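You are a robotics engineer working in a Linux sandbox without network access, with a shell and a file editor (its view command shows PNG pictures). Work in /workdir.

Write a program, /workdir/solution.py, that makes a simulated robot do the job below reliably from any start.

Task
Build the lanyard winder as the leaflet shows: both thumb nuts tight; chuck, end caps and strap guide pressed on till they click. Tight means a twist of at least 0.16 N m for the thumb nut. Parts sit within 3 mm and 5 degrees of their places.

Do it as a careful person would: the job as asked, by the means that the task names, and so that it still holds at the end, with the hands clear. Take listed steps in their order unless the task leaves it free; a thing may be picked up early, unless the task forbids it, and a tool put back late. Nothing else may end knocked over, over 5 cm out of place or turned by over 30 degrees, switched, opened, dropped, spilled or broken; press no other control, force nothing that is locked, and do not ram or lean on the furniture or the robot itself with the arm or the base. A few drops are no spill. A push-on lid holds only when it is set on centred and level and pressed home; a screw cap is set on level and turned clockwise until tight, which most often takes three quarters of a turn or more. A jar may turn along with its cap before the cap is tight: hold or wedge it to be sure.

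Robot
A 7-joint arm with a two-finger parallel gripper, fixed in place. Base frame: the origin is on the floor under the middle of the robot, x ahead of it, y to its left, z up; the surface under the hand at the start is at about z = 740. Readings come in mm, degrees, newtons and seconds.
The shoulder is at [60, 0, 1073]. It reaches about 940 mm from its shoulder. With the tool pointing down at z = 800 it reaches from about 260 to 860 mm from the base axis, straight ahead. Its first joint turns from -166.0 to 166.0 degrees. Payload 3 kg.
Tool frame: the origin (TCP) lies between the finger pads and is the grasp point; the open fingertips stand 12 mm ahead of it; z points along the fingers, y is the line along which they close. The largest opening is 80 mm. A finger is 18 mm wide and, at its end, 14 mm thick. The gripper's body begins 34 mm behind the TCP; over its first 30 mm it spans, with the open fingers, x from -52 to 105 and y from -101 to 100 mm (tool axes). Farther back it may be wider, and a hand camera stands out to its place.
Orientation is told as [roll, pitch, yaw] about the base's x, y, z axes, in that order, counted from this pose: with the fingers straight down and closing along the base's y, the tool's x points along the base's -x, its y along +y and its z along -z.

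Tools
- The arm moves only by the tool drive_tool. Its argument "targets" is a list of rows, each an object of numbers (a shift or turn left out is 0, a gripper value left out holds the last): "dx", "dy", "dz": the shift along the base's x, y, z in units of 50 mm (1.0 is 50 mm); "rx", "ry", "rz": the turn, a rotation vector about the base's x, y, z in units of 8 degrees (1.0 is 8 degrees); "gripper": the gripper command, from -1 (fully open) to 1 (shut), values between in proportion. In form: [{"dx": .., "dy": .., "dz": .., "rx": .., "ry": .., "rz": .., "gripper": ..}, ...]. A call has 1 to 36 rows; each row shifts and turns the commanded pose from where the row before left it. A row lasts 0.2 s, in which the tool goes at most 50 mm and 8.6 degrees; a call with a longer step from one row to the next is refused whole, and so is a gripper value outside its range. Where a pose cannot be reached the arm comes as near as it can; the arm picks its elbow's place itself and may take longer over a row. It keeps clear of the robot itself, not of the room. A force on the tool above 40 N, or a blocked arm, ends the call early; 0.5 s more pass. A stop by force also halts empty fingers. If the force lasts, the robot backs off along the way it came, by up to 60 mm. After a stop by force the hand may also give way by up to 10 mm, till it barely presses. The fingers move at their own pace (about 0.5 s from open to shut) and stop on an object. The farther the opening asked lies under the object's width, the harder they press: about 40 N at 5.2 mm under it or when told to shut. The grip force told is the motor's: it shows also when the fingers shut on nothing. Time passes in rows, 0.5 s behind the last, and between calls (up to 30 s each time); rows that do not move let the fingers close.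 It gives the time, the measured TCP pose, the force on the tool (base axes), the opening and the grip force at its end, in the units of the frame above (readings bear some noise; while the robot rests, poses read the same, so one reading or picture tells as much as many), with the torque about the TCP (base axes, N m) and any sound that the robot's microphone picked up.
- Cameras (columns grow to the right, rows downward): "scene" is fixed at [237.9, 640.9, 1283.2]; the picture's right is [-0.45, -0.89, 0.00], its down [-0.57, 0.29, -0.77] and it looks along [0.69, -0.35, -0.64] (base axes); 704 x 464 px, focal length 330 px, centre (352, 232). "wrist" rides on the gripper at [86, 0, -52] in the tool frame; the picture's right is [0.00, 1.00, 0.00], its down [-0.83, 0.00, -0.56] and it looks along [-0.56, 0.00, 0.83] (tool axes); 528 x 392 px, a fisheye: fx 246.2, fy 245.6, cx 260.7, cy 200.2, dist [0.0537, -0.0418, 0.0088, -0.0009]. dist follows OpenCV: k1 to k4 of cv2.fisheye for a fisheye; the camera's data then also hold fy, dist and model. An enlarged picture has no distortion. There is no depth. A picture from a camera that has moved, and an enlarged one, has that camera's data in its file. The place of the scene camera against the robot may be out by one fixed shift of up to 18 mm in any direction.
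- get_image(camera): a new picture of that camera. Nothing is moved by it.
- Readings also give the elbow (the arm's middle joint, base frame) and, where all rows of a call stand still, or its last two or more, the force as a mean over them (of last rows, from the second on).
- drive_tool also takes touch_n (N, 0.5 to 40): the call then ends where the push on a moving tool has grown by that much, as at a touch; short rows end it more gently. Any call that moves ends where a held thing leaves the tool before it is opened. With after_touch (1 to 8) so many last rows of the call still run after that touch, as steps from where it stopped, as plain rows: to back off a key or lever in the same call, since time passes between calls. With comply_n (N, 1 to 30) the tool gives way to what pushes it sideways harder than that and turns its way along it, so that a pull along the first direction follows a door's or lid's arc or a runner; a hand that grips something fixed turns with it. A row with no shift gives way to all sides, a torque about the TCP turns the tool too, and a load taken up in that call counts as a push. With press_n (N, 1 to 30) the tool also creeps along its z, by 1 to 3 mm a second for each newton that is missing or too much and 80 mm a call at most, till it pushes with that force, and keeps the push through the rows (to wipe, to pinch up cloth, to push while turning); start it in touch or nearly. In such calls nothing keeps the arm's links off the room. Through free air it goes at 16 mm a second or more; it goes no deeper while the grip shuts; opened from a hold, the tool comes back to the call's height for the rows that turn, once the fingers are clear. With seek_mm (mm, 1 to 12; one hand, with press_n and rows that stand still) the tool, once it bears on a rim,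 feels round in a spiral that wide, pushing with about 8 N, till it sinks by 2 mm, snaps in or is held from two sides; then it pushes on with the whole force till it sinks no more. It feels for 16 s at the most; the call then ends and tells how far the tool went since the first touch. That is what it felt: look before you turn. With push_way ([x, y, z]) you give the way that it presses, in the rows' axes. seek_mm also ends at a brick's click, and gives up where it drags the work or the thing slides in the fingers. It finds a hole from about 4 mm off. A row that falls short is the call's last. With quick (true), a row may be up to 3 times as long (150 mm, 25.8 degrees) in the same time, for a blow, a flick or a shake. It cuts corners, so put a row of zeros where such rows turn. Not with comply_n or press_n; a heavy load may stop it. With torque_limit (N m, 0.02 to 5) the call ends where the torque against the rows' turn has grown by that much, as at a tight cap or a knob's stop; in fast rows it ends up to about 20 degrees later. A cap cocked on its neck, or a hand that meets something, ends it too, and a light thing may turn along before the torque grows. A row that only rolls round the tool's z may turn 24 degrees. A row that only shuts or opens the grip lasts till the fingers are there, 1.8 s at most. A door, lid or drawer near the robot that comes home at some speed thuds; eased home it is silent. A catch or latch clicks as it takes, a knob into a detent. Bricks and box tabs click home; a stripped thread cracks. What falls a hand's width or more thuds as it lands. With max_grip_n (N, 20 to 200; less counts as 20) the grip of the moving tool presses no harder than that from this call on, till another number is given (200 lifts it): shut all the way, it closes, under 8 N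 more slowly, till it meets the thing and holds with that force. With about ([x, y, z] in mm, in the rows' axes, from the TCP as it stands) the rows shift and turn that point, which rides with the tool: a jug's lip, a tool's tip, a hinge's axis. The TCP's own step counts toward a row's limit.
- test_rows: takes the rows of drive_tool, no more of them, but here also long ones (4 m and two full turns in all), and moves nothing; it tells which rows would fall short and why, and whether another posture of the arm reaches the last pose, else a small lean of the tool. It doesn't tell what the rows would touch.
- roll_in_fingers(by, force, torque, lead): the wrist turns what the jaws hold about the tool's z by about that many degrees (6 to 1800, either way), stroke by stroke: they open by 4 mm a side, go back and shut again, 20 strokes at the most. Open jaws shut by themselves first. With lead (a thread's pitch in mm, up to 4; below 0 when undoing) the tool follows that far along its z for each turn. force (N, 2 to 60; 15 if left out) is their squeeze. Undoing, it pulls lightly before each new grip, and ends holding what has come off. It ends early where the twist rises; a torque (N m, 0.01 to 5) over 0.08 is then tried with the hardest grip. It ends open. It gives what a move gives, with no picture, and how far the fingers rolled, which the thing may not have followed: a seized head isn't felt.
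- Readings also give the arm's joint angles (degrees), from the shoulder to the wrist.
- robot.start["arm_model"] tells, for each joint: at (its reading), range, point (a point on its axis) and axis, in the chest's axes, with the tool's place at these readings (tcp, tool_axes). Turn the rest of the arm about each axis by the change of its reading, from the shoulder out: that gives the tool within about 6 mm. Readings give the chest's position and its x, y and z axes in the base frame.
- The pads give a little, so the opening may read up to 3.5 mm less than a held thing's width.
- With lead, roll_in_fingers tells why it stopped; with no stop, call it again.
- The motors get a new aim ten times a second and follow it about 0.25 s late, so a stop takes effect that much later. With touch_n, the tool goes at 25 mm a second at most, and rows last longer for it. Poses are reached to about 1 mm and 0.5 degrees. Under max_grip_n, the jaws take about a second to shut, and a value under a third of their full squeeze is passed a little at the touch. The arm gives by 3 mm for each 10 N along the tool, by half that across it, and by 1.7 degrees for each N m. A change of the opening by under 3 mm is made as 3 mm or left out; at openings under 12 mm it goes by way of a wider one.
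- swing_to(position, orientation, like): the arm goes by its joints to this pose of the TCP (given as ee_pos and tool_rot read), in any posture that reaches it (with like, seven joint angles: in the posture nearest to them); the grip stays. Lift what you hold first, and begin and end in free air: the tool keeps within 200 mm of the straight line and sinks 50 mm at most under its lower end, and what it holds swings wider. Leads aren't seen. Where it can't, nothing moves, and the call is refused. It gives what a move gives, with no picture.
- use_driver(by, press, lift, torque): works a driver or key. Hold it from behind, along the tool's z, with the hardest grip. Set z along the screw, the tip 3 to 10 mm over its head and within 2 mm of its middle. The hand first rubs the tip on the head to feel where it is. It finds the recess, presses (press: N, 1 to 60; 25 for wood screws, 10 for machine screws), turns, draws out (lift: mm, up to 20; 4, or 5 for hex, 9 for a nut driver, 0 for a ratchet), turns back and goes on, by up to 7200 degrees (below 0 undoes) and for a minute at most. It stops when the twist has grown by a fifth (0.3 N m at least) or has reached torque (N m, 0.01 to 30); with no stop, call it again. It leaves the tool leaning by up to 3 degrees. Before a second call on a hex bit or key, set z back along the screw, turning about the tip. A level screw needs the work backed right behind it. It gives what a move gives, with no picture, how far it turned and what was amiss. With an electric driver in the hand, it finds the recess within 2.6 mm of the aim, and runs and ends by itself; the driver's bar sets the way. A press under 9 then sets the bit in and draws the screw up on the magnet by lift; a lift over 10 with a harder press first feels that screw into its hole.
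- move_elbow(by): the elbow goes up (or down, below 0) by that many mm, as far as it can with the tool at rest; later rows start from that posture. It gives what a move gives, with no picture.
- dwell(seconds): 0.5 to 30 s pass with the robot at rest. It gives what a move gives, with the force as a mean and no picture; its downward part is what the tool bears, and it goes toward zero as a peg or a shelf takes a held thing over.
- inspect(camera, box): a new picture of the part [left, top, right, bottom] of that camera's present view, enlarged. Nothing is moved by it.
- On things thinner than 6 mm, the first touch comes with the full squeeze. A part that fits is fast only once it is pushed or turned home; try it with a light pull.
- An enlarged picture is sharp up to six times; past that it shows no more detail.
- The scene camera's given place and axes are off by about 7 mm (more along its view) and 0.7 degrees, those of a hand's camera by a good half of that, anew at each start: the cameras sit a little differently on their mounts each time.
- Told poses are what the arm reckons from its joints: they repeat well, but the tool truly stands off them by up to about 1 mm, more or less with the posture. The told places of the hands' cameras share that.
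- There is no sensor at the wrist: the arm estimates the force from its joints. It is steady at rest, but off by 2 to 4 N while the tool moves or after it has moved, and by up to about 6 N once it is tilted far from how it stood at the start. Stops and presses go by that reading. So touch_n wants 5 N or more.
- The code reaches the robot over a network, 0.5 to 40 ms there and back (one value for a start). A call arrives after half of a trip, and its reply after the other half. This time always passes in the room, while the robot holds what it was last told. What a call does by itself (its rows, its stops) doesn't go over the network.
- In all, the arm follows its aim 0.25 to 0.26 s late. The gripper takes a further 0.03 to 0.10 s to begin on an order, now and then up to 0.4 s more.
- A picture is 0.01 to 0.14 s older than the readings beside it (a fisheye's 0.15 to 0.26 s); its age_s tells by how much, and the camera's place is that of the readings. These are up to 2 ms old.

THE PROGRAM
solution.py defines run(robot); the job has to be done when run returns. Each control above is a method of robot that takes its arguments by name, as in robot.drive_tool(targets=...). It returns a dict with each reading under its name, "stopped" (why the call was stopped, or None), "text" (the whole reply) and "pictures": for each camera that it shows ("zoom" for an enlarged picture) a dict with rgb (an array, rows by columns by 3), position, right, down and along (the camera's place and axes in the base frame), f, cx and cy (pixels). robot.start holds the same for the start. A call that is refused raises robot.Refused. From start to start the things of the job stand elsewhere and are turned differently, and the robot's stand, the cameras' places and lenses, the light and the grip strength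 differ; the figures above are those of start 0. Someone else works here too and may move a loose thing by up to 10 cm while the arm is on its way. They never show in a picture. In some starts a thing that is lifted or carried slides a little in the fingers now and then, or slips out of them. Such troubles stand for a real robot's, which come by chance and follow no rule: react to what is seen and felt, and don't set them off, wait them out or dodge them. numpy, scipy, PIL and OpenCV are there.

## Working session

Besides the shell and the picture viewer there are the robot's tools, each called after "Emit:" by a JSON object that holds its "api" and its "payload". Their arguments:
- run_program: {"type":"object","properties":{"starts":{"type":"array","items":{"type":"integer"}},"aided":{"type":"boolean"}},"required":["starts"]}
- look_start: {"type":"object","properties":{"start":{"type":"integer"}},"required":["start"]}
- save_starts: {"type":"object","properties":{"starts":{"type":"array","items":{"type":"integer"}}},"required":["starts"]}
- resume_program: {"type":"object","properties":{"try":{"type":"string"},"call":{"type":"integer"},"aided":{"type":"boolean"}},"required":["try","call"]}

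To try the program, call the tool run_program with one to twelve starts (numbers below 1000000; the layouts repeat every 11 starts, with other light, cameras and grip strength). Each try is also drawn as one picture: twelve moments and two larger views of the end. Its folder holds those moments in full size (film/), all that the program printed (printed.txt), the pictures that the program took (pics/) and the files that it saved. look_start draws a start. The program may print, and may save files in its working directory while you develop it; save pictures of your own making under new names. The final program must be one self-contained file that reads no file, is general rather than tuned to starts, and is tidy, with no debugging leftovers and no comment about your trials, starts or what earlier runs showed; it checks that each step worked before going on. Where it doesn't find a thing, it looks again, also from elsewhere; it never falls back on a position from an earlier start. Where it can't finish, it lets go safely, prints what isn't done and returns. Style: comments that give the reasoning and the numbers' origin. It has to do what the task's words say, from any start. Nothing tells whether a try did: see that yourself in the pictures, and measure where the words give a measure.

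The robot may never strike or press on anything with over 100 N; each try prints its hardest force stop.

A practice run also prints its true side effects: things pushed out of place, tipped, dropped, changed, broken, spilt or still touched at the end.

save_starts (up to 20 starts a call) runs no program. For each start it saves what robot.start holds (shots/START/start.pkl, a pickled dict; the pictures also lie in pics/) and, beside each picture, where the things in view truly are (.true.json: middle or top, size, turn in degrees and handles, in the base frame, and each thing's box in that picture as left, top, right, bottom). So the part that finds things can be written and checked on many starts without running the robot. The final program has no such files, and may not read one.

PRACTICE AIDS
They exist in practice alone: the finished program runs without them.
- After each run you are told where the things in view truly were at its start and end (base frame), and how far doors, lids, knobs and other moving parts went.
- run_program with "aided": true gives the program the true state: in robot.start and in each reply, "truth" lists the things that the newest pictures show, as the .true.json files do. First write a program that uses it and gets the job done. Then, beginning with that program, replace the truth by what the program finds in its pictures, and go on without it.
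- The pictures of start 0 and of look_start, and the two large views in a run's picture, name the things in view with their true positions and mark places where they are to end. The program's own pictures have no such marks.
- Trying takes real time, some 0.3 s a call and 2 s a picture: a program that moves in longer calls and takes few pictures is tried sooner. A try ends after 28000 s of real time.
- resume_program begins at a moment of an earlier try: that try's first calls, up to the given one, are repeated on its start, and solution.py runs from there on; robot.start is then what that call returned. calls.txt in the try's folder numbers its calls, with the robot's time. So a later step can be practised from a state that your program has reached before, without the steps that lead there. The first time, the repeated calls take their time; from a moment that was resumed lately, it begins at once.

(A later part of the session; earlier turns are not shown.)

```bash
cd /workdir && cat src/60_arm.py src/70_plans.py
```

```text
# ---------------------------------------------------------------- moving the arm


class Setback(Exception):
    """A try went wrong in a way that a fresh look and another try may mend."""


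class Unfinished(Exception):
    """The job cannot be finished."""


class Slipped(Setback):
    """The part has left the fingers."""


def tilt_and_yaw(pose, shoulder):
    """A tool pose as a tilt (a rotation vector) after a yaw, the yaw counted as the last joint has to turn."""
    way = pose[:3, 2]
    tilt = unit(np.cross([0, 0, -1], way)) * math.degrees(math.acos(np.clip(-way[2], -1, 1)))
    expected = heading(pose[:3, 3] - shoulder) - Posture(pose[None], shoulder).last_joint[0]
    return tilt, expected + wrap(heading(-(turn(*-tilt) @ pose)[:3, 0]) - expected)


def glide(start, goal, shoulder, step):
    """Poses from one pose to another, `step` mm apart at most, turning the way that the last joint allows."""
    ends = [np.hstack([pose[:3, 3], *tilt_and_yaw(pose, shoulder)]) for pose in (start, goal)]
    change = ends[1] - ends[0]
    # One degree moves the ends of the hand by 2 mm; a row may turn by 8.6 degrees.
    spin = np.linalg.norm(change[3:6]) + abs(change[6])
    count = max(1, math.ceil(max(np.linalg.norm(change[:3]) / step, spin / min(step / 2, 8))))
    return [shift(*x[:3]) @ turn(*x[3:6]) @ turn(z=x[6]) @ DOWN for x in np.linspace(*ends, count + 1)[1:]]


def raised(pose, height):
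    return shift(z=height) @ pose


class Arm:
    """The robot's controls in terms of poses, with its latest readings."""

    def __init__(self, robot):
        self.robot = robot
        self.shoulder = np.add(robot.start['chest position'], robot.start['arm_model']['point'][0])
        self.mount = TOLD_MOUNT
        self.lens = View(robot.start['pictures']['wrist'], TOLD_MOUNT, 0)
        self.snapped = False
        self.note(robot.start)

    def note(self, reply, aim=None):
        """Takes in the readings. `aim` is the pose that was commanded, unless the call chose its own."""
        self.reply = reply
        self.pose = shift(*reply['ee_pos'])
        self.pose[:3, :3] = Rotation.from_euler('xyz', reply['tool_rot'], degrees=True).as_matrix() @ DOWN[:3, :3]
        self.opening = reply['gripper_width']
        self.snapped |= any(sound in str(reply.get('heard')) for sound in ('snap', 'click'))
        # Rows count from the commanded pose, which isn't told. The joints stick and slip within 1 mm and half
        # a degree of it, so it is reckoned along and drawn a little toward each reading.
        if aim is None or reply['stopped'] or np.linalg.norm(np.r_[difference(aim, self.pose)] / [2, 2, 2, 1, 1, 1]) > 1.5:
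            self.aim = self.pose
        else:
            self.aim = between(aim, self.pose, 0.25)
        return reply

    @property
    def height(self):
        return self.pose[2, 3]

    def drive(self, poses, **options):
        """Goes through some poses, one a row; tells whether it got to the last without a stop."""
        for first in range(0, len(poses), 36):
            batch = poses[first:first + 36]
            steps = [np.r_[difference(*pair)] / [50, 50, 50, 8, 8, 8] for pair in zip([self.aim] + batch, batch)]
            rows = [dict(zip(('dx', 'dy', 'dz', 'rx', 'ry', 'rz'), map(float, step))) for step in steps]
            if self.note(self.robot.drive_tool(targets=rows, **options), None if 'press_n' in options else batch[-1])['stopped']:
                return False
        return True

    def move(self, goal, step, **options):
        return self.drive(glide(self.aim, goal, self.shoulder, step), **options)

    def feel(self, goal, touch=6.0):
        """Goes on till it touches, at 6 mm a second: stops come late, and at 25 mm a second they reach 80 N."""
        return self.move(goal, 1.2, touch_n=touch)

    def seek(self, force):
        """Feels round for the post under a part that bears on its rim, then pushes the part on with this force."""
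        self.note(self.robot.drive_tool(targets=[{}] * 3, press_n=force, seek_mm=5, push_way=[0, 0, -1]))

    def roll(self, angle, **options):
        """Turns the hand clockwise about its own axis; such rows may turn by 24 degrees."""
        turns = np.linspace(0, angle, math.ceil(abs(angle) / 23) + 1)[1:]
        return self.drive([self.aim @ turn(z=part) for part in turns], **options)

    def grip(self, opening):
        self.note(self.robot.drive_tool(targets=[{'gripper': 1 - float(np.clip(opening, 0, 80)) / 40}]), self.aim)

    def raise_elbow(self):
        """The elbow drifts sideways as the tool turns, while clearances are reckoned with it up."""
        if np.linalg.norm(Posture(self.pose[None], self.shoulder).elbow[0] - self.reply['elbow']) > 45:
            self.note(self.robot.move_elbow(by=200))

    def rest(self):
        """The fisheye's pictures are up to 0.26 s old, so the arm must have stood still that long."""
        self.note(self.robot.dwell(seconds=0.5), self.aim)

    def look(self):
        return View(self.robot.get_image(camera='wrist')['pictures']['wrist'], self.mount, self.opening)

    def enlarge(self, point, radius):
        """An enlarged picture of what lies within `radius` mm of a point."""
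        local = apply(inverse(self.pose @ self.mount), point)
        size = np.array(self.lens.rgb.shape[1::-1])
        # Past six times there is no more detail, and the rim of the fisheye doesn't enlarge well.
        half = np.clip(self.lens.focal[0] * math.atan(radius / np.linalg.norm(local)), 48, 150)
        middle = np.clip(self.lens.pixels(local), np.array([40, 2]) + half, size - [40, 2] - half)
        box = [int(value) for value in np.r_[middle - half, middle + half]]
        return View(self.robot.inspect(camera='wrist', box=box)['pictures']['zoom'], self.mount, self.opening)


# ---------------------------------------------------------------- planning

# Where an upright part is held, as (the TCP's height over its foot, its width there). The fingertips,
# 12.2 mm ahead, stay just above the table, a gear's disc, the roller's lower flange or the chuck's
# shoulder. Bush and strap guide are held high, so that the palm clears the posts and the end caps.
HOLDS = {BUSH: (16.0, 22), CRANK: (24.0, 25.8), WHITE: (24.0, 25.8), BLUE: (24.0, 25.8), NUT: (17.0, 29.5),
         CHUCK: (34.5, 12.5), ROLLER: (17.5, 22), CAP: (15.0, 16), GUIDE: (30.0, 20)}
# Where a part that is not upright is held, as (a height on its axis, its width there), and how far
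# from upright it may be let go: under half the angle at which it would tip.
SIDE_HOLDS = {BUSH: (5.5, 22, 20), CRANK: (5, 113, 0), WHITE: (5, 53, 25), BLUE: (5, 47, 25), NUT: (9, 29.5, 20),
              CHUCK: (33, 70, 13), ROLLER: (14, 22, 10), CAP: (8, 16, 15), GUIDE: (24, 20, 10)}
LEAST_GAP = 2.5
PUSH_FITS = (CHUCK, CAP, GUIDE)
# A thumb nut sinks by 1.5 mm a turn. It is tightened to 0.3 N m, since the twist is read to about 0.1 N m
# and 0.16 N m are asked for; the pads slip at about 0.5 N m.
LEAD, TWIST, STROKE = 1.5, 0.3, 110


class Step:
    """A part to fit: on which post, the height of that post's top, and that of the part's foot once home."""

    def __init__(self, kind, where, post, entry, foot):
        self.kind, self.post, self.entry, self.foot, self.rise = kind, post, entry, foot, entry - foot
        self.name = f'{kind.name} on {where}'


STEPS = (
    [Step(BUSH, f'gear post {k + 1}', GEAR_POSTS[k], entry, 14) for k, entry in enumerate((62, 62, 49))]
    + [Step(kind, f'gear post {k + 1}', GEAR_POSTS[k], entry, 25)
       for k, (kind, entry) in enumerate(((CRANK, 62), (WHITE, 62), (BLUE, 49)))]
    + [Step(NUT, f'gear post {k + 1}', GEAR_POSTS[k], 62, 49) for k in (0, 1)]
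    + [Step(CHUCK, 'the blue gear', GEAR_POSTS[2], 57, 49)]
    + [Step(ROLLER, f'roller post {k + 1}', post, 110, 72) for k, post in enumerate(ROLLER_POSTS)]
    + [Step(CAP, f'roller post {k + 1}', post, 110, 101) for k, post in enumerate(ROLLER_POSTS)]
    + [Step(GUIDE, 'the square post', GUIDE_POST, 70, 60)])


class Grasp:
    """A way to take a part: the tool's pose, the part's width there and the opening to come in with.

    If the part is only to be set down elsewhere, `drop` is its pose as it is let go and `rest` its pose
    after that, `lack` degrees further on.
    """

    def __init__(self, tool, width, opening):
        self.tool, self.width, self.opening = tool, width, opening
        self.drop = self.rest = None
        self.cost = self.lack = 0.0


def clear_of(tool, floor, opening):
    """The tool's pose, raised as far as the fingertips need to stay 1.5 mm over a floor."""
    lowest = tool[2, 3] + tool[2, 2] * 12.2 - abs(tool[2, 0]) * 9 - abs(tool[2, 1]) * (opening / 2 + 14.5)
    return raised(tool, max(0.0, floor + 1.5 - lowest))


def boxes_round(kind, pose):
    """Boxes in the tool's frame round a held part, in slices, since it may stand aslant of the fingers."""
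    points = apply(pose, kind.cloud)
    slices = [points[abs(points[:, 0] - x) < 11] for x in np.arange(points[:, 0].min() + 8, points[:, 0].max() + 8, 16)]
    return np.array([np.c_[part.min(0), part.max(0)] for part in slices if len(part)])


def gripped(part, tool):
    """A part's pose in the tool's frame once the jaws have shut and so have centred and squared it."""
    pose = inverse(tool) @ part.pose
    if part.upright or tilt_of(part.pose) > 160:
        pose = nudged(pose, (0, 0, 0, *np.degrees(np.cross(pose[:3, 2], unit(pose[:3, 2] * [1, 0, 1])))), part.kind.middle)
    return shift(y=-apply(pose, part.kind.middle)[1]) @ pose


def hover_over(part, grasp):
    """The pose over a grasp from which the part is looked at: the fingertips are 12 mm above it."""
    return clear_of(grasp.tool, part.top + 12, grasp.opening)


def seat_yaws(scene, step):
    """The turns against the plate in which a part may sit: as the leaflet shows, and gears in mesh."""
    kind = step.kind
    if not kind.period:
        return np.arange(0, 360, 10.0)
    first = 0.0
    if kind in (WHITE, BLUE):
        # The gears stand in a row along x: where the last one has a tooth, this one needs a gap.
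        last = next(part for part in reversed(scene.mounted) if part.kind.teeth)
        teeth = heading((inverse(scene.plate) @ last.pose)[:, 0]) * last.kind.teeth.count
        first = 180 + (180 - wrap(teeth)) / kind.teeth.count
    return first + np.arange(round(360 / kind.period)) * kind.period


def cramp(gap):
    """What a narrow gap counts against a plan; 14 mm are plenty."""
    return 2 * (14 - np.minimum(gap, 14))


def best_seat(scene, step, in_hand, opening):
    """The seat that suits hand and arm best for a part held at `in_hand`, and its cost; None if there is none."""
    seats = np.array([scene.plate @ shift(*step.post, step.foot) @ turn(z=yaw) for yaw in seat_yaws(scene, step)])
    tools = seats @ inverse(in_hand)
    boxes = hand_boxes(opening, HOLDS[step.kind][1])
    boxes[:2, 2, 1] -= 8  # The fingertips are meant to end close over the plate, the gears or a roller.
    gaps = np.minimum(*(scene.clearance(raised(tools, rise), boxes, step.post)
                        for rise in (0, step.rise + 14)))
    costs = np.where(gaps < LEAST_GAP, np.inf, cramp(gaps) + Posture(tools, scene.shoulder).strain)
    return (seats[costs.argmin()] if costs.min() < np.inf else None), costs.min()


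def best_turn(scene, step, tool, boxes, sweep=0):
    """The tool's pose turned about the post to where it has most room while it sweeps clockwise; or None."""
    tools = np.array([moved_to(turn(z=-yaw) @ tool, tool[:3, 3]) for yaw in range(0, 360, 10)])
    gaps = scene.clearance(tools, boxes, step.post)
    costs = np.where(gaps < LEAST_GAP, np.inf, cramp(gaps) + Posture(tools, scene.shoulder).strain)
    costs = np.mean([np.roll(costs, -k) for k in range(sweep // 10 + 1)], 0)
    return tools[costs.argmin()] if costs.min() < np.inf else None


def roomy(scene, part, grasps):
    """Those of a part's grasps that leave room all the way down; the easiest come first."""
    for share in (0, 0.5, 1):
        if not grasps:
            return []
        tools = np.array([moved_to(grasp.tool, grasp.tool[:3, 3] * (1 - share) + hover_over(part, grasp)[:3, 3] * share)
                          for grasp in grasps])
        gaps, sizes = np.zeros(len(grasps)), np.array([(grasp.opening, grasp.width) for grasp in grasps])
        for size in np.unique(sizes, axis=0):
            alike = np.all(sizes == size, 1)
            gaps[alike] = scene.clearance(tools[alike], hand_boxes(*size), part)
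        for grasp, gap, strain in zip(grasps, gaps, Posture(tools, scene.shoulder).strain):
            grasp.cost = max(grasp.cost, cramp(gap) + strain + 0.3 * (180 - tilt_of(grasp.tool)))
        grasps = [grasp for grasp, gap in zip(grasps, gaps) if gap >= LEAST_GAP]
    return sorted(grasps, key=lambda grasp: grasp.cost)


def grasps_of(part, leans, rolls=(0,), play=14, pitch=10, end_on=False):
    """The ways to close on a part: leaning and rolled by these angles, with this play between the jaws.

    Round parts are tried every `pitch` degrees. A lying part is taken across, or also `end_on`.
    """
    kind, grasps = part.kind, []
    yaws = np.arange(0, 360, pitch if kind.teeth or not kind.period else kind.period) + heading(part.pose[:, 0])
    if part.upright:
        holds = [(*HOLDS[kind], yaws + 90 * (kind is CHUCK))]
    elif tilt_of(part.pose) > 160:
        holds = [(*SIDE_HOLDS[kind][:2], yaws)]
    else:
        yaws = heading(part.pose[:, 2]) + np.array([0, 180])
        holds = [(*SIDE_HOLDS[kind][:2], yaws)]
        holds += [(kind.height / 2, np.ptp(apply(part.pose, kind.hull) @ unit(part.pose[:3, 2] * [1, 1, 0])), yaws + 90)] * end_on
    floor = part.bottom + (10 if part.upright and kind.teeth else 1.2)
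    for height, width, yaws in holds:
        # The roller's jaws have to pass its upper flange.
        opening = min(width + play + 5 * (kind is ROLLER), 80)
        for yaw, lean, roll in itertools.product(yaws, leans, rolls) if width < 75 else ():
            # On an upright part the middle of the fingertips stays at the same height for any lean.
            sink = 12.2 * (1 - math.cos(math.radians(lean))) * part.upright
            tool = tool_pose(apply(part.pose, (0, 0, height - sink)), yaw, lean) @ turn(x=roll)
            grasps.append(Grasp(clear_of(tool, floor, opening), width, opening))
    return grasps


def plan_to_fit(scene, part, step):
    """A grasp from above with which the part can go on to its post, or None."""
    best = None
    for grasp in roomy(scene, part, grasps_of(part, (0, -5, 5, -10, 10)))[:40] if part.upright else []:
        if best and (grasp.cost + 4 >= best.cost or not part.kind.period):
            break
        grasp.cost += best_seat(scene, step, gripped(part, grasp.tool), grasp.opening - 6)[1]
        if grasp.cost < (best.cost if best else np.inf):
            best = grasp
    return best


def free_places(scene, part):
    """Places on the table with room for the hand all round, within easy reach; the best come first."""
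    places = apply(scene.plate, [(x, y, 0) for x in range(-480, 481, 30) for y in range(-320, 61, 30)])
    points = scene.obstacles(part)[0]
    tall = points[:, 2] > scene.table + 52
    room = np.minimum(cdist(places[:, :2], points[~tall, :2]).min(1), cdist(places[:, :2], points[tall, :2]).min(1) - 60)
    room = np.minimum(room, scene.within_ends(places) - 100) - part.kind.radius
    reach = np.linalg.norm((places - scene.shoulder)[:, :2], axis=1)
    cost = abs(reach - 560) / 4 - np.minimum(room, 110) + np.linalg.norm(places - part.middle, axis=1) / 25
    chosen = []
    for k in np.argsort(cost):
        if room[k] > 20 and len(chosen) < 5 and all(np.linalg.norm(places[k] - other) > 70 for other in chosen):
            chosen.append(places[k])
    return chosen


def grounded(part, spin):
    """The part's pose once it is turned by `spin` and set on a floor at the origin."""
    pose = spin @ shift(*-part.middle) @ part.pose
    return raised(pose, -apply(pose, part.kind.hull)[:, 2].min())


def swung(part, tool, angle):
    """The same for a turn about the jaws' closing line."""
    return grounded(part, turn(*tool[:3, 1] * angle))


def turn_overs(part):
    """Grasps with which the hand can bring a part upright, or from its head on to its side."""
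    kind, tilt, grasps = part.kind, tilt_of(part.pose), []
    most = SIDE_HOLDS[kind][2]
    for grasp in grasps_of(part, np.arange(-54, 55, 3)):
        if tilt > 160 and kind.lying:
            angles = [180 - kind.lying, kind.lying - 180]
        else:
            angles = [math.copysign(tilt, np.cross(part.pose[:3, 2], [0, 0, 1]) @ grasp.tool[:3, 1])]
        for angle, lack in itertools.product(angles, (0, most / 2, most)):
            drop = swung(part, grasp.tool, angle - math.copysign(lack, angle))
            release = clear_of(drop @ inverse(part.pose) @ grasp.tool, 0, 0)
            if apply(release, HAND_CORNERS)[..., 2].min() > LEAST_GAP:
                option = Grasp(part.pose @ inverse(drop) @ release, grasp.width, grasp.opening)
                option.drop, option.rest, option.lack = drop, swung(part, grasp.tool, angle), lack
                grasps.append(option)
                break
    return grasps


def plan_to_set_down(scene, part, grasps, goes_on):
    """The first of these grasps with which the part can be set down so that it `goes_on`, or None."""
    places = free_places(scene, part)
    for grasp, place in itertools.product(grasps[:8], places):
        frames = np.array([shift(*place) @ turn(z=yaw) for yaw in range(0, 360, 15)])
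        tools = frames @ grasp.drop @ inverse(gripped(part, grasp.tool))
        gaps = np.minimum(*(scene.clearance(raised(tools, rise), hand_boxes(grasp.opening, grasp.width), part)
                            for rise in (0, 60)))
        for k in np.argsort(Posture(tools, scene.shoulder).strain + cramp(gaps))[:12]:
            if gaps[k] >= LEAST_GAP and goes_on(frames[k] @ grasp.rest):
                grasp.drop, grasp.rest = frames[k] @ grasp.drop, frames[k] @ grasp.rest
                return grasp
    return None


def plan(scene, part, step, depth=2):
    """The next grasp of a part on its way to its post: to fit it, to turn it over, or to bring it nearer."""
    def goes_on(pose):
        before = part.pose
        part.put(pose)
        further = plan(scene, part, step, 0 if part.upright else 1)
        part.put(before)
        return further is not None

    grasp = plan_to_fit(scene, part, step)
    if grasp is None and depth > 0 and not part.upright:
        options = sorted(roomy(scene, part, turn_overs(part)), key=lambda option: option.cost + 0.5 * option.lack)
        grasp = plan_to_set_down(scene, part, options, goes_on)
    # In a tight spot the jaws come in narrower and may be rolled a little; the part then rolls with them.
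    for fineness in ({}, {'rolls': (0, -6, 6) if part.upright else (0,), 'play': 9, 'pitch': 6}):
        if grasp is None and depth > 1:
            options = roomy(scene, part, grasps_of(part, np.arange(-45, 46, 5), end_on=True, **fineness))[:8]
            for option in options:
                option.drop = option.rest = swung(part, option.tool, 0)
            grasp = plan_to_set_down(scene, part, options, goes_on)
    return grasp


def route(scene, start, goal, boxes):
    """Legs from one pose to another as (end, row length in mm), as low and direct as leaves room; or None."""
    hub = apply(scene.plate, (0, -60, 0))
    ends = np.minimum(scene.clearance([start, goal], boxes), 15)
    ends[ends == -99] = 0
    tried = {}

    def pace(first, last):
        """The row length for a leg, or 0: 15 mm of room are asked for, except over and near an end that has less."""
        key = np.round([first, last], 2).tobytes()
        if key not in tried:
            poses = np.array(glide(first, last, scene.shoulder, 16))
            gaps = scene.clearance(poses, boxes)
            away = np.array([np.linalg.norm((poses - end)[:, :2, 3], axis=1) for end in (start, goal)])
            wanted = np.minimum(15, (np.maximum(0.8 * ends - 1, ends - 2.5)[:, None] + 0.03 * np.maximum(away - 50, 0)).min(0))
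            # An awkward posture at the start must not keep the arm from leaving it.
            leaving = (gaps == -99) & (np.linalg.norm((poses - start)[:, :3, 3], axis=1) < 60)
            tried[key] = 0 if np.any((gaps < wanted) & ~leaving) else float(np.clip(4 + 2 * gaps.min(), 12, 45))
        return tried[key]

    def way_out(pose, height, share, climb):
        """Up by `climb` at most, or back along the fingers, then up to `height`, drawn in by a share and righted."""
        first = raised(pose, np.clip(scene.table + height - pose[2, 3], 0, climb)) if climb else pose @ shift(z=-130)
        tilt, yaw = tilt_and_yaw(pose, scene.shoulder)
        point = first[:3, 3] + share * (hub - first[:3, 3])
        point[2] = max(scene.table + height, first[2, 3])
        return [first, shift(*point) @ turn(*tilt * max(0, 1 - 2 * share)) @ turn(z=yaw) @ DOWN]

    exits = [(0, 400), (0.15, 400), (0.5, 400), (0.15, 15), (0.5, 15), (0, 0), (0.5, 0)]
    ways = itertools.product((95, 130, 165, 225, 315), exits, exits)
    for height, out, back in sorted(ways, key=lambda way: way[0] + sum(200 * share - climb / 10 for share, climb in way[1:])):
        stops = [start]
        for pose in (*way_out(start, height, *out), *way_out(goal, height, *back)[::-1], goal):
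            if not np.allclose(pose, stops[-1], atol=0.01):
                stops.append(pose)
        legs = list(zip(stops, stops[1:]))
        # The legs at the ends are shared by many ways, so they are tried first.
        if all(pace(*leg) for leg in legs[:2] + legs[::-1]):
            return [(last, pace(first, last)) for first, last in legs]
    return None


def aimed_at(point, distance, yaw, lean):
    """The tool's pose at which the camera looks at a point from this far."""
    pose = tool_pose((0, 0, 0), yaw, lean)
    return moved_to(pose, point - apply(pose @ TOLD_MOUNT, (0, 0, distance)))


def viewpoints(scene, point, distance, boxes, variant=0):
    """Poses with room to spare from which the camera sees a point past the leaflet; `variant` varies the side."""
    bearing = heading(point - scene.shoulder) + (0, 40, -40)[variant % 3]
    leaflet = apply(scene.leaflet, LEAFLET_CLOUD)
    for farther, lean, yaw in itertools.product((1, 1.3, 1.6), (10, -8, -25), (0, 30, -30, 60, -60)):
        pose = aimed_at(point, farther * distance, bearing + yaw, lean)
        eye = (pose @ TOLD_MOUNT)[:3, 3]
        if scene.clearance([pose], boxes)[0] > 20 and cdist(np.linspace(point, eye, 20)[2:], leaflet).min() > 22:
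            yield pose
```

```bash
cd /workdir && cat src/80_job.py
```

```text
# ---------------------------------------------------------------- the job


class Job:
    """Looks, fetches and fits, and checks each step before the next."""

    def __init__(self, robot):
        self.arm = Arm(robot)
        self.scene = Scene(self.arm.shoulder)
        self.held = None  # The part in the fingers, with its pose in the tool's frame.
        self.width = 0.0

    # ------------------------------------------------ getting about

    def boxes(self):
        boxes = hand_boxes(self.arm.opening)
        return np.concatenate([boxes, boxes_round(self.held.kind, self.held.pose)]) if self.held else boxes

    def check_hold(self):
        """The pads give by up to 3.5 mm; jaws that have shut further have lost the part."""
        if self.held and self.arm.opening < self.width - 4.5:
            part, self.held = self.held, None
            place = self.scene.surface_under(apply(self.arm.pose @ part.pose, part.kind.middle))
            self.scene.loose.append(Part(part.kind, part.kind.resting(place, 0)))
            raise Slipped(f'the {part.kind.name} left the fingers')

    def travel(self, goal):
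        """Goes to a pose in free air by a way that has been checked for room."""
        legs = route(self.scene, self.arm.pose, goal, self.boxes())
        if legs is None:
            raise Setback('there is no clear way')
        for end, step in legs:
            if end[2, 3] < self.arm.height - 20:
                self.arm.raise_elbow()
            arrived = self.arm.move(end, step)
            self.check_hold()
            if not arrived or np.linalg.norm(difference(self.arm.pose, end)[0]) > 12:
                raise Setback(f'the arm was held up ({self.arm.reply["stopped"]})')

    def lift(self, height):
        """Straight up, and gently at first, since the hand may be close to things."""
        start = self.arm.aim
        self.arm.drive([raised(start, rise) for rise in (2, 5, *np.arange(10, height, 10), height) if rise <= height])
        self.check_hold()

    # ------------------------------------------------ looking

    def survey(self):
        """Finds the plate, the leaflet, the table's ends and the parts, and calibrates the camera."""
        arm, scene = self.arm, self.scene
        self.find_plate()
        # The leaflet, 270 mm high, stands behind the plate; this pose is 350 mm up and in front of both.
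        back = scene.plate @ turn(z=180 * (scene.plate[:2, 1] @ (scene.plate[:2, 3] - arm.shoulder[:2]) < 0))
        arm.move(tool_pose(apply(back, (0, -150, 350)), heading(back[:, 1])), 40)
        arm.rest()
        wide, whole = arm.look(), arm.enlarge(apply(back, (0, 0, 30)), 240)
        self.fit_plate(whole)
        scene.leaflet = search_pose(wide, [LEAFLET_RULES], back @ shift(y=190),
                                    [(200, 7), (110, 5), None, None, None, (20, 2)], axes=back, blur=1.5)[0]
        scene.ends = [self.find_end(wide, back @ turn(z=side) @ shift(x=600), 250, 15) for side in (0, 180)]
        # Views from both sides and from above tell the camera's true mount from the plate's place.
        views = [whole]
        for x, yaw, lean in ((-40, 40, 0), (100, 40, 0), (60, 0, 28), (100, -40, 0), (-40, -40, 0)):
            point = apply(scene.plate, (x, 0, 50))
            pose = aimed_at(point, 290, heading(back[:, 1]) + yaw, lean)
            if scene.clearance([pose], self.boxes())[0] > 20:
                self.travel(pose)
                arm.rest()
                views.append(arm.enlarge(point, 90))
        arm.mount, scene.plate, agreement = calibrate(views, scene.plate)
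        if agreement < 0.55:
            raise Setback('the pictures of the plate do not agree')
        scene.leaflet = search_pose(whole, [LEAFLET_RULES], scene.leaflet,
                                    [(12, 1), (12, 1), None, None, None, (2.5, 0.25)], axes=back, blur=1)[0]
        for side in (0, 1):
            frame = back @ shift(y=-20) @ turn(z=180 * side)
            self.travel(aimed_at(apply(frame, (270, 0, 0)), 480, heading(back[:, 1]), 14))
            arm.rest()
            scene.ends[side] = self.find_end(arm.look(), scene.ends[side], 40, 3)
            for x in (130, 430):
                self.take_in(arm.enlarge(apply(frame, (x, 0, 0)), 250))

    def find_plate(self):
        """Looks for the plate from high up, straight ahead and then to either side."""
        arm = self.arm
        arm.grip(80)
        arm.move(moved_to(arm.pose, (*arm.pose[:2, 3], TABLE + 380)), 30)
        for yaw in (0, -45, 45):
            arm.move(turn(z=yaw) @ tool_pose((380, 0, TABLE + 380), 0), 40)
            arm.rest()
            self.scene.plate, share = find_plate(arm.look(), TABLE)
            if share > 0.6:
                return
        raise Setback('the plate is not in sight')

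    def fit_plate(self, view):
        """The plate's pose, and which end is which, from a picture of all of it."""
        trials = [search_pose(view, PLATE, self.scene.plate @ turn(z=yaw), [(24, 3), (24, 3), None, None, None, (6, 1)])
                  for yaw in (0, 180)]
        fits = [fit_pose([view], PLATE, trial[0], (10, 10, 6, 0, 0, 2)) for trial in trials]
        self.scene.plate = max(fits, key=lambda fit: fit[1])[0]

    @staticmethod
    def find_end(view, guess, slack, swing):
        return search_pose(view, [TABLE_END], guess, [(slack, 2.5), None, None, None, None, (swing, 0.5)],
                           axes=guess, blur=0.8)[0]

    def take_in(self, view):
        """Brings the list of loose parts up to date with a picture; gives those that it shows."""
        sighting = Sighting(view, self.scene, self.held)
        found = sighting.parts()
        unseen = [part for part in self.scene.loose if not sighting.shows(part)]
        for part in found[:]:
            # A part cut by the picture's rim or half hidden is known better from before.
            for twin in [old for old in unseen if np.linalg.norm(old.middle - part.middle) < 8 + old.kind.radius]:
                if twin.score > part.score and not sighting.shows(part):
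                    found.remove(part)
                    break
                unseen.remove(twin)
        self.scene.loose = unseen + found
        return found

    def look_at(self, point, radius=130, variant=0):
        """Goes to look at what lies round a point; gives the parts seen."""
        for pose in viewpoints(self.scene, point, 2.2 * radius, self.boxes(), variant):
            if route(self.scene, self.arm.pose, pose, self.boxes()) is not None:
                self.travel(pose)
                self.arm.rest()
                return self.take_in(self.arm.enlarge(point, radius))
        return []

    def find(self, kind, passed_over):
        """A loose part of this kind, just seen: where one was last seen, near there, or anywhere on the table."""
        scene = self.scene

        def known():
            parts = [part for part in scene.loose if part.kind is kind
                     and all(np.linalg.norm(part.middle - point) > 8 for point in passed_over)]
            return sorted(parts, key=lambda part: (part.score < 0.95, np.linalg.norm(part.middle - self.arm.pose[:3, 3])))

        last = [part.middle for part in known()][:1]
        sweep = [(point, 190, variant) for point in last for variant in (1, 2)]
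        sweep += [(apply(scene.plate, (x, y, 0)), 200, variant) for variant in (0, 1)
                  for y, way in ((-170, 1), (110, -1)) for x in (-450, -225, 0, 225, 450)[::way]]
        for spot in [None] + sweep:
            if spot:
                self.look_at(*spot)
            for variant in range(4):
                if not known():
                    break
                aim = known()[0]
                seen = self.look_at(aim.middle, variant=variant)
                if aim in scene.loose:
                    scene.loose.remove(aim)
                near = [part for part in known() if part in seen and np.linalg.norm(part.middle - aim.middle) < 70]
                if near:
                    return min(near, key=lambda part: np.linalg.norm(part.middle - aim.middle))
        return None

    # ------------------------------------------------ fetching

    def pick(self, part, grasp):
        """Takes a part, after a last close look from just above it."""
        arm, scene, kind = self.arm, self.scene, part.kind
        arm.grip(grasp.opening)
        self.travel(hover_over(part, grasp))
        arm.rest()
        view = arm.enlarge(part.middle, np.hypot(kind.radius, kind.height / 2) + 16)
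        seen = Sighting(view, scene).identify(kind, part.middle)
        if seen is None or np.linalg.norm(seen.middle - part.middle) > 6 or abs(tilt_of(seen.pose) - tilt_of(part.pose)) > 20:
            part.put(seen.pose if seen else part.pose)
            raise Setback(f'the {kind.name} is not as it was seen')
        # The grasp follows the part; it turns with it only where the jaws meet flat faces.
        swing = 0.0
        if not part.upright and tilt_of(part.pose) < 160:
            swing = wrap(heading(seen.pose[:, 2]) - heading(part.pose[:, 2]), 360 / (1 + kind.either_way))
        elif kind.period and not kind.teeth:
            swing = wrap(heading(seen.pose[:, 0]) - heading(part.pose[:, 0]), kind.period)
        change = shift(*seen.middle) @ turn(z=swing) @ shift(*-part.middle)
        part.put(seen.pose if kind.teeth and part.upright or abs(swing) > 8 else change @ part.pose)
        if abs(swing) > 8:
            raise Setback(f'the {kind.name} is turned otherwise than was seen')
        tool = change @ grasp.tool
        if not (arm.move(raised(tool, hover_over(part, grasp)[2, 3] - tool[2, 3] - 4), 4, touch_n=10)
                and arm.move(raised(tool, 5), 4, touch_n=10)):
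            raise Setback(f'the hand met something on its way to the {kind.name}')
        if not arm.feel(tool):
            arm.move(raised(arm.pose, 1), 1)
        arm.grip(0)
        if not -4.5 < arm.opening - grasp.width < 2:
            arm.grip(grasp.opening)
            raise Setback(f'the jaws did not close on the {kind.name}')
        scene.loose.remove(part)
        self.held, self.width = Part(kind, gripped(part, arm.pose)), grasp.width
        self.lift(hover_over(part, grasp)[2, 3] - tool[2, 3] + 10)

    def see_held(self, view):
        """Fits the held part's pose anew, since it may have slid or swung between the pads; gives its agreement."""
        kind, pose = self.held.kind, view.tool @ self.held.pose
        pivot, fits = apply(inverse(self.held.pose), (0, 0, 0)), []
        # A shift along the line of sight hardly shows, so the freer guesses have to fit clearly better.
        for across, along, swing, handicap in ((0, 0, 0, 0), (0, 12, 24, 0.05), (12, 12, 24, 0.1)):
            guess = search_pose(view, kind.solids, pose, [(across, 1), None, (along, 1), None, (swing, 3), None],
                                (), pivot, view.tool, blur=3)[0]
            spread = (0.4 + across / 8, 0.4, 0.25 + along / 8, 0.3, 0.7 + swing / 8, 0.3 + 6 * bool(kind.teeth))
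            found, agreement = fit_pose([view], kind.shapes, guess, spread, (), pivot, view.tool)
            fits.append((agreement - handicap, agreement, found))
        _, agreement, pose = max(fits, key=lambda fit: fit[0])
        self.held.put(inverse(view.tool) @ pose)
        return agreement

    def put_down(self, drop, rest, opening):
        """Sets the held part on the table, by feel, and lets go."""
        arm, scene, kind = self.arm, self.scene, self.held.kind
        self.travel(raised(drop, 30) @ inverse(self.held.pose))
        arm.rest()
        self.see_held(arm.enlarge(apply(arm.pose, self.held.middle), kind.radius + kind.height / 2 + 10))
        tool = clear_of(drop @ inverse(self.held.pose), scene.table - 1, self.width)
        arm.move(raised(tool, 6), 5, touch_n=10) and arm.feel(raised(tool, -1.5), 5)
        self.check_hold()
        self.held = None
        arm.grip(opening)
        scene.loose.append(Part(kind, rest, 1.0))
        self.lift(max(scene.loose[-1].top + 28 - arm.height, 20))

    def fetch(self, step):
        """Ends holding an upright part of the step's kind so that it can go on to its post."""
        passed_over = []
        for _ in range(8):
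            part = self.find(step.kind, passed_over)
            if part is None:
                raise Setback(f'no {step.kind.name} can be found or reached')
            grasp = plan(self.scene, part, step)
            if grasp is None:
                passed_over.append(part.middle)
                continue
            self.pick(part, grasp)
            if grasp.drop is None:
                return
            self.put_down(grasp.drop, grasp.rest, grasp.opening)
        raise Setback(f'the {step.kind.name} would not come to hand')

    def set_aside(self):
        """Puts the held part down on a free place, in the resting attitude nearest to its own."""
        part = Part(self.held.kind, self.arm.pose @ self.held.pose)
        tilt = tilt_of(part.pose)
        rest = min((t for t in (0, part.kind.lying, 180) if t is not None), key=lambda t: abs(t - tilt))
        righting = turn(*unit(np.cross([0, 0, 1], part.pose[:3, 2])) * (rest - tilt))
        grasp = Grasp(self.arm.pose, self.width, min(self.width + 14, 80))
        grasp.drop = grasp.rest = grounded(part, righting)
        if plan_to_set_down(self.scene, part, [grasp], lambda pose: True) is None:
            raise Setback(f'there is no place to put the {part.kind.name} down')
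        self.put_down(grasp.drop, grasp.rest, grasp.opening)

    # ------------------------------------------------ fitting

    def plate_in(self, view, step, others):
        """The plate's pose as one picture shows it, which cancels the arm's and the camera's errors there."""
        others = others + [(part.kind.solids, part.pose) for part in self.scene.mounted]
        plate, agreement = fit_pose([view], PLATE, self.scene.plate, (1.5, 1.5, 0.7, 0, 0, 0.15), others,
                                    (*step.post, 40), reaches=(14, 10, 7, 5, 3, 2.5))
        return plate @ inverse(self.scene.plate), agreement

    def line_up(self, step):
        """Brings the held part to just over its post, from one picture of both; gives its seat."""
        arm, kind = self.arm, step.kind
        for _ in range(3):
            before = self.held.pose
            seat = best_seat(self.scene, step, before, self.width + 8)[0]
            if seat is None:
                raise Setback(f'the {kind.name} is held so that it cannot go on')
            self.travel(raised(seat, step.rise + 14) @ inverse(before))
            arm.rest()
            view = arm.enlarge(apply(seat, (0, 0, step.rise + 8)), kind.radius + 45)
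            self.check_hold()
            if self.see_held(view) < 0.4:
                raise Setback(f'the {kind.name} is not seen in the fingers')
            if np.linalg.norm(np.r_[difference(before, self.held.pose)]) < 4:
                break
        else:
            raise Setback(f'the {kind.name} keeps sliding in the fingers')
        correction, agreement = self.plate_in(view, step, [(kind.solids, view.tool @ self.held.pose)])
        if agreement < 0.3:
            raise Setback('the plate is not where it was')
        seat = correction @ seat
        for height in (8, 3):
            if not arm.move(raised(seat, step.rise + height) @ inverse(self.held.pose), 2, touch_n=8):
                raise Setback(f'the {kind.name} met something over its post')
        return seat

    def slide_on(self, step, seat):
        """Lowers the held part on to its post till it is home, or at its thread or its catch."""
        arm, kind = self.arm, step.kind
        home = (seat @ inverse(self.held.pose))[2, 3]
        # The thread takes the nut 8 mm over its seat, and a catch holds a part 1 to 2 mm over it.
        near = 9.5 if kind is NUT else 3.5 if kind in PUSH_FITS else 1.5
        for force, twist in ((8, 1), (8, -2), (14, 3), (20, -4)):
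            arm.feel(raised(arm.aim, home - 2 - arm.height), 7)
            self.check_hold()
            short = arm.height - home
            if short < near:
                return
            if kind in (WHITE, BLUE) and short < 11:
                # Tooth stands on tooth: try a fifth of the pitch further, to either side in turn.
                axis = arm.aim @ self.held.pose
                arm.move(raised(axis, 2) @ turn(z=twist * kind.period / 5) @ inverse(self.held.pose), 3)
            else:
                arm.seek(force)
                self.check_hold()
                if arm.height - home < near:
                    return
        if arm.height - home > step.rise - 3.5:
            raise Setback(f'the {kind.name} does not find its post')

    def push(self, forces):
        """Pushes straight down, harder each time, till a snap is heard; each stop takes the load off again."""
        for force in forces:
            # The arm gives by 5 mm for each 10 N at this reach.
            if not self.arm.snapped and self.arm.feel(raised(self.arm.aim, -4 - force / 2), force):
                self.arm.move(self.arm.pose @ shift(z=-1), 5)
                self.arm.aim = self.arm.pose

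    def withdraw(self, step):
        """Lifts the hand till the fingertips, or what they hold, clear the post and the part on it."""
        top = max(step.entry, step.foot + step.kind.height) + self.scene.table
        lowest = Part(step.kind, self.arm.pose @ self.held.pose).bottom if self.held else self.arm.height - 13
        self.lift(max(top + 15 - lowest, 5))

    def see_mounted(self, step, seat):
        """The part's pose on its post and its height over its seat, as seen from above it."""
        arm, kind = self.arm, step.kind
        arm.grip(max(arm.opening, 50))
        arm.rest()
        view = arm.enlarge(apply(seat, kind.middle), kind.radius + 40)
        nominal = moved_to(seat, apply(self.scene.plate, (*step.post, step.foot)))
        correction, _ = self.plate_in(view, step, [(kind.solids, seat)])
        seat = correction @ nominal
        others = [(part.kind.solids, part.pose) for part in self.scene.mounted]
        shapes = kind.solids[:1] if kind.teeth else kind.solids
        pose = search_pose(view, shapes, raised(seat, step.rise / 2), [None, None, (step.rise / 2 + 1, 0.5), None, None, None],
                           others, blur=2)[0]
        pose, agreement = fit_pose([view], shapes, pose, (0.3, 0.3, 1, 0, 0, 3 * (kind is CHUCK)), others)
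        if agreement < 0.4:
            raise Setback(f'the {kind.name} is not on its post')
        return (spin_gear(view, kind, pose, others) if kind.teeth else pose), pose[2, 3] - seat[2, 3]

    def press_down(self, step, pose):
        """Presses on a part's top with the fingertips, which pushes harder than the pads can hold it."""
        arm, kind = self.arm, step.kind
        opening = 0 if kind in PUSH_FITS else 10 if kind is ROLLER else 14
        tool = best_turn(self.scene, step, tool_pose(apply(pose, (0, 0, kind.height + 12.2)), heading(pose[:, 0])),
                         hand_boxes(opening))
        if tool is None:
            raise Setback(f'there is no room to press on the {kind.name}')
        arm.grip(opening)
        if arm.move(raised(tool, max(arm.height - tool[2, 3], 6)), 15, touch_n=10) and arm.move(raised(tool, 5), 3, touch_n=8):
            self.push((20, 30, 36) if kind in PUSH_FITS else (25,))
        self.withdraw(step)

    def tighten(self, step, pose, above):
        """Screws down a nut that stands `above` mm over its seat; tells whether the twist rose to TWIST."""
        arm = self.arm
        # Held 18.5 mm over its foot, the fingers' wider part passes over the crank's handle. Their tips
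        # don't, so the strokes keep to a third of a turn that has room for the open jaws.
        home = tool_pose(apply(pose, (0, 0, 18.5 - above)), heading(self.scene.plate[:, 0]))
        start = best_turn(self.scene, step, home, hand_boxes(46, 29.5), STROKE)
        if start is None:
            raise Setback('there is no room to turn the thumb nut')
        arm.grip(40)
        if not (arm.move(moved_to(start, (*start[:2, 3], arm.height)), 30) and arm.move(raised(start, above), 3, touch_n=8)):
            raise Setback('the hand met something on its way to the thumb nut')
        for stroke in range(36):
            if stroke and above > 1.2:
                # Far from its seat the nut runs freely, and plain rows turn it sooner.
                arm.grip(0)
                if arm.opening < 25:
                    break
                if not arm.roll(STROKE, torque_limit=TWIST):
                    above = min(above, 1.2)
                arm.grip(37)
            else:
                reply = arm.note(arm.robot.roll_in_fingers(by=STROKE, force=20, torque=TWIST, lead=LEAD))
                if 'torque' in str(reply['stopped']):
                    return True
                start = moved_to(start, (*arm.pose[:2, 3], start[2, 3]))
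            above = max(above - LEAD * STROKE / 360, -0.5)
            arm.roll(wrap(heading(arm.aim[:, 0]) - heading(start[:, 0]) + 90) - 90)
            arm.move(raised(start, above), 5)
        return False

    def fit(self, step):
        """Puts the held part on its post, makes it fast, and checks in a picture that it sits at its place."""
        arm, kind = self.arm, step.kind
        seat = self.line_up(step)
        arm.snapped = tight = False
        try:
            self.slide_on(step, seat)
            if kind in PUSH_FITS:
                self.push((14, 22, 29))
            self.held = None
        finally:
            if self.held is None:
                arm.grip(self.width + 8 + 5 * (kind is ROLLER))
            self.withdraw(step)
        for _ in range(4):
            pose, above = self.see_mounted(step, seat)
            fast = tight if kind is NUT else arm.snapped or kind not in PUSH_FITS
            if fast and above < 1.6:
                self.scene.mounted.append(Part(kind, raised(pose, -above)))
                return
            if kind is NUT:
                tight = self.tighten(step, pose, above)
                arm.grip(40)
                self.withdraw(step)
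            else:
                arm.snapped = False
                self.press_down(step, pose)
        raise Unfinished(f'the {kind.name} is on its post, but would not go home')

    # ------------------------------------------------ the whole job

    def recover(self):
        """Frees the hand after a setback and looks at what lies under it."""
        arm = self.arm
        arm.rest()
        try:
            self.check_hold()
        except Slipped:
            pass
        if self.held:
            self.set_aside()
        self.look_at(self.scene.surface_under(arm.pose[:3, 3]), 170)

    def persist(self, name, task):
        """Tries a task up to six times."""
        for attempt in range(6):
            try:
                if attempt and self.scene.ends:
                    self.recover()
                return task()
            except (Setback, self.arm.robot.Refused) as trouble:
                print(f'{name}: {trouble}')
        raise Unfinished(f'{name} failed six times')

    def leave(self):
        """Lets go of what is held, on the table if it can, and takes the hand up and away from the winder."""
        for move in (lambda: self.held and self.set_aside(),
                     lambda: self.scene.ends and self.travel(
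                         tool_pose(apply(self.scene.plate, (0, -140, 260)), heading(self.scene.plate[:, 1])))):
            try:
                move()
            except (Setback, self.arm.robot.Refused) as trouble:
                print(f'on leaving: {trouble}')
        self.arm.grip(80)


def run(robot):
    job = Job(robot)
    try:
        job.persist('the first look round', job.survey)
        for step in STEPS:
            job.persist(step.name, lambda: (job.fetch(step), job.fit(step)))
    except Unfinished as trouble:
        print(f'Stopped: {trouble}. Not done:', '; '.join(step.name for step in STEPS[len(job.scene.mounted):]))
    else:
        print('The winder is built: all parts are seen on their seats, the nuts are tight and the push fits have clicked.')
    job.leave()
```

```bash
cd /workdir && cat dev/h.py dev/r8.py lg; ls runs/016_start11 runs/016_start11/* | head -80
```

```text
# ================================================================ DEV HARNESS
import pickle, base64, time, os, re, traceback
np.set_printoptions(precision=2, suppress=True, linewidth=170)
LOG = open('log.txt', 'w')
def log(*a):
    print(*a, file=LOG, flush=True)
SKIP = ('clock', 'ee_pos', 'tool_rot', 'wrist_force', 'ft_torque', 'gripper_width', 'gripper_force', 'joint angles', 'elbow', 'chest', 'truth')
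class Spy:
    def __init__(self, robot, n=0):
        self.robot, self.start, self.Refused, self.n = robot, robot.start, robot.Refused, n
        self.truth = None
    def __getattr__(self, name):
        f = getattr(self.robot, name)
        def call(**k):
            t = time.time()
            try: r = f(**k)
            except Exception as e:
                log('  REFUSED', name, e); raise
            self.n += 1
            if r.get('truth'): self.truth = r['truth']
            opts = {a: (len(b) if a == 'targets' else np.round(b, 2).tolist() if not isinstance(b, str) else b) for a, b in k.items()}
            extra = ' | '.join(l for l in r.get('text', '').split('\n') if l.strip() and not l.strip().startswith(SKIP + ('joints allow', 'mean force')) and '.png' not in l)
            if name in ('inspect', 'get_image'):
                log('  #%d %s' % (self.n, name))
                for p in r['pictures'].values(): self.picture = p
            else:
                log(re.sub(r"[,'\[\]]|targets: ", '', '  #%d %s %s t%.0f P%s R%s F%s T%s w%s/%.0f' % (self.n, name.replace('drive_tool', 'd'), str(opts).replace("'targets': ", ''), r['clock'], r['ee_pos'], r['tool_rot'], r['wrist_force'], r['ft_torque'], r['gripper_width'], r['gripper_force'])), 'STOP' if r['stopped'] else '', extra[:400], '@j', np.round(r['joint angles']).astype(int).tolist())
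            return r
        return call
def overlay(view, items, name):
    im = view.rgb[..., ::-1].copy()
    im = np.clip(im * (150 / max(np.percentile(im, 70), 40)), 0, 255).astype(np.uint8)
    for k, (solids, pose) in enumerate(items):
        o = Outline(view, solids, pose, [it for it in items if it[1] is not pose], spacing=4)
        for u, v in view.project(apply(pose, o.points)):
            if 0 <= int(v) < im.shape[0] and 0 <= int(u) < im.shape[1]: im[int(v), int(u)] = [(255, 0, 255), (0, 255, 255), (255, 255, 0)][min(k, 2)]
    cv2.imwrite('o%03d_%s.png' % (SPY.n, name), im[::-1, ::-1])
def plain(job):
    sc = job.scene
    P = lambda p: (KINDS.index(p.kind), p.pose, p.score)
    return dict(n=SPY.n, shoulder=sc.shoulder, plate=sc.plate, leaflet=sc.leaflet, tint=sc.tint, ends=sc.ends, mounted=[P(p) for p in sc.mounted],
                loose=[P(p) for p in sc.loose], held=job.held and P(job.held), width=job.width, mount=job.arm.mount, lens=LENS,
                extra={k: v for k, v in job.__dict__.items() if k not in ('arm', 'scene', 'held', 'width')})
def keep(job, name):
    st = plain(job)
    try: pickle.dump(st, open('s_%s.pkl' % name, 'wb'))
    except Exception: st['extra'] = {}; pickle.dump(st, open('s_%s.pkl' % name, 'wb'))
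    log('== state', name, 'call', SPY.n)
def keep_view(job, name):
    st = plain(job); st['picture'] = SPY.picture; st['opening'] = job.arm.opening; st['extra'] = {}
    pickle.dump(st, open('v%03d_%s.pkl' % (SPY.n, name), 'wb'))
def spied(cls, name, before=None, after=None):
    f = getattr(cls, name)
    def g(self, *a, **k):
        if before: before(self, *a, **k)
        r = f(self, *a, **k)
        if after: after(self, r, *a, **k)
        return r
    setattr(cls, name, g)
def rel(pose): return 'uvz %s tilt %.1f yaw %.1f' % ((inverse(JOB.scene.plate) @ pose)[:3, 3], tilt_of(pose), heading((inverse(JOB.scene.plate) @ pose)[:, 0]))
VIEW = [None]
def _enl(self, r, *a, **k):
    VIEW[0] = r
    if JOB.scene.leaflet is not None and KEEP_VIEWS: keep_view(JOB, 'z')
KEEP_VIEWS = True
spied(Arm, 'enlarge', after=_enl)
spied(Job, 'take_in', after=lambda self, r, *a: log('take_in', [(p.kind.name, p.middle.round().tolist(), round(tilt_of(p.pose)), round(p.score, 2)) for p in r]))
spied(Job, 'pick', before=lambda self, part, g: log('pick', part.kind.name, part.middle, 'lean %.0f' % (180 - tilt_of(g.tool)), 'cost %.0f' % g.cost, 'drop' if g.drop is not None else ''),
      after=lambda self, r, part, g: (overlay(VIEW[0], [(part.kind.solids + [part.kind.teeth] * bool(part.kind.teeth), part.pose)], 'pick'), log('picked', part.middle)))
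_see = Job.see_held
def see_held(self, view, *a):
    before = self.held.pose
    r = _see(self, view, *a)
    log('see_held', r, 'shift', difference(before, self.held.pose)[0], 'turn', difference(before, self.held.pose)[1])
    return r
Job.see_held = see_held
def begin(robot, state=None):
    global SPY, JOB, LENS
    if state is None:
        SPY = Spy(robot); LENS = dict(robot.start['pictures']['wrist']); LENS['rgb'] = np.zeros_like(LENS['rgb'][..., :1])
        JOB = Job(SPY)
        return JOB
    st = pickle.load(open(state, 'rb'))
    SPY = Spy(robot, st['n']); LENS = st['lens']
    SPY.start = dict(robot.start); SPY.start['pictures'] = {'wrist': LENS}
    SPY.start['chest position'] = st['shoulder']; SPY.start['arm_model'] = {'point': [[0, 0, 0]]}
    JOB = job = Job(SPY); sc = job.scene
    P = lambda p: Part(KINDS[p[0]], p[1], p[2])
    sc.plate, sc.leaflet, sc.tint, sc.ends = st['plate'], st['leaflet'], st['tint'], st['ends']
    sc.mounted, sc.loose = [P(p) for p in st['mounted']], [P(p) for p in st['loose']]
    job.held, job.width, job.arm.mount = st['held'] and P(st['held']), st['width'], st['mount']
    job.__dict__.update(st['extra'])
    return job

_note = Arm.note
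def note(self, reply, aim=None):
    r = _note(self, reply, aim)
    if aim is not None and not reply['stopped']:
        d = np.r_[difference(aim, self.pose)]
        if self.aim is self.pose: log('    aim reset', d)
        RESID.append(d)
    return r
RESID = []
Arm.note = note
def _lu(self, seat, step):
    tool = seat @ inverse(self.held.pose)
    log('lined up', step.name, rel(seat), 'home z %.1f' % tool[2, 3])
    plate = seat @ inverse(shift(*step.post, step.foot) @ turn(z=heading((inverse(self.scene.plate) @ seat)[:, 0])))
    overlay(VIEW[0], [(step.kind.shapes, VIEW[0].tool @ self.held.pose), (PLATE, plate)], 'line')
    keep(self, 'lined%d' % STEPS.index(step))
spied(Job, 'line_up', after=_lu)
spied(Job, 'plate_in', after=lambda self, r, view, step, others: log('plate_in %.2f' % r[1], apply(r[0], apply(self.scene.plate, (*step.post, 40))) - apply(self.scene.plate, (*step.post, 40))))
def _sm(self, r, step, seat):
    log('see_mounted', rel(r[0]), 'above %.2f' % r[1], 'agree %.2f' % LASTFIT[0]); overlay(VIEW[0], [(step.kind.shapes, r[0])], 'seat')
spied(Job, 'see_mounted', after=_sm)
LASTFIT = [0]
_fp = fit_pose
def fit_pose(*a, **k):
    r = _fp(*a, **k); LASTFIT[0] = r[1]
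    return r
spied(Job, 'fetch', before=lambda self, step: log('=====', step.name, 'real %.0f cpu %.0f' % (time.time() - T0, time.process_time())), after=lambda self, r, step: keep(self, 'held%d' % STEPS.index(step)))
spied(Job, 'fit', after=lambda self, r, step: keep(self, 'done%d' % STEPS.index(step)))
spied(Job, 'survey', after=lambda self, r: (keep(self, 'survey'), log('survey', self.scene.plate[:3, 3], [apply(inverse(self.scene.plate), e[:3, 3]) for e in self.scene.ends], len(self.scene.loose))))
T0 = time.time()
_print = print
def print(*a, **k):
    _print(*a, **k)
    if 'file' not in k:
        _print('PRINT', *a, file=LOG, flush=True)
        if VIEW[0] is not None and ':' in str(a[0]): overlay(VIEW[0], [], 'trouble')
_Job = Job
def full(robot):
    global Job
    job = begin(robot)
    Job = lambda robot: job
    try: _run(SPY)
    except Exception: print(traceback.format_exc())
    print('real %.0f cpu %.0f' % (time.time() - T0, time.process_time()))
_run = run
run = full
def snap(name, point=None, radius=60):
    arm = JOB.arm; arm.rest()
    v = arm.enlarge(arm.pose[:3, 3] if point is None else point, radius)
    overlay(v, [(p.kind.solids, p.pose) for p in JOB.scene.mounted[::-1]], name)
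    return v

def run(robot):
    job = begin(robot, '/workdir/runs/009_start11/s_done5.pkl'); arm = job.arm; scene = job.scene
    for step in STEPS[6:]:
        job.persist(step.name, lambda: (job.fetch(step), job.fit(step)))
    job.leave()
#!/bin/bash
# lg RUN [from-pattern] : compact log
f=$(ls -d /workdir/runs/$1*|head -1)/log.txt
if [ -n "$2" ]; then sed -n "/$2/,/${3:-ZZZZ}/p" $f; else cat $f; fi | grep -v 'inspect$\|dwell.*0.5\|== state' | sed 's/ @j.*//; s/np.float64//g' | cut -c1-${W:-260}
runs/016_start11/calls.txt
runs/016_start11/film.png
runs/016_start11/log.txt
runs/016_start11/o226_pick.png
runs/016_start11/o233_line.png
runs/016_start11/o239_seat.png
runs/016_start11/o318_seat.png
runs/016_start11/o327_seat.png
runs/016_start11/o336_seat.png
runs/016_start11/printed.txt
runs/016_start11/s_held6.pkl
runs/016_start11/s_lined6.pkl
runs/016_start11/solution.py
runs/016_start11/v216_z.pkl
runs/016_start11/v221_z.pkl
runs/016_start11/v231_z.pkl
runs/016_start11/v239_z.pkl
runs/016_start11/v318_z.pkl
runs/016_start11/v327_z.pkl
runs/016_start11/v336_z.pkl

runs/016_start11:
calls.txt
film
film.png
log.txt
o226_pick.png
o233_line.png
o239_seat.png
o318_seat.png
o327_seat.png
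o336_seat.png
pics
printed.txt
s_held6.pkl
s_lined6.pkl
solution.py
v216_z.pkl
v221_z.pkl
v231_z.pkl
v239_z.pkl
v318_z.pkl
v327_z.pkl
v336_z.pkl

runs/016_start11/film:
00_264s.png
01_278s.png
02_293s.png
03_327s.png
04_348s.png
05_368s.png
06_389s.png
07_417s.png
08_446s.png
09_512s.png
10_541s.png
11_555s.png

runs/016_start11/pics:
253_zoom.json
253_zoom.png
258_zoom.json
258_zoom.png
269_zoom.json
269_zoom.png
278_zoom.json
278_zoom.png
365_zoom.json
365_zoom.png
375_zoom.json
375_zoom.png
384_zoom.json
384_zoom.png
```

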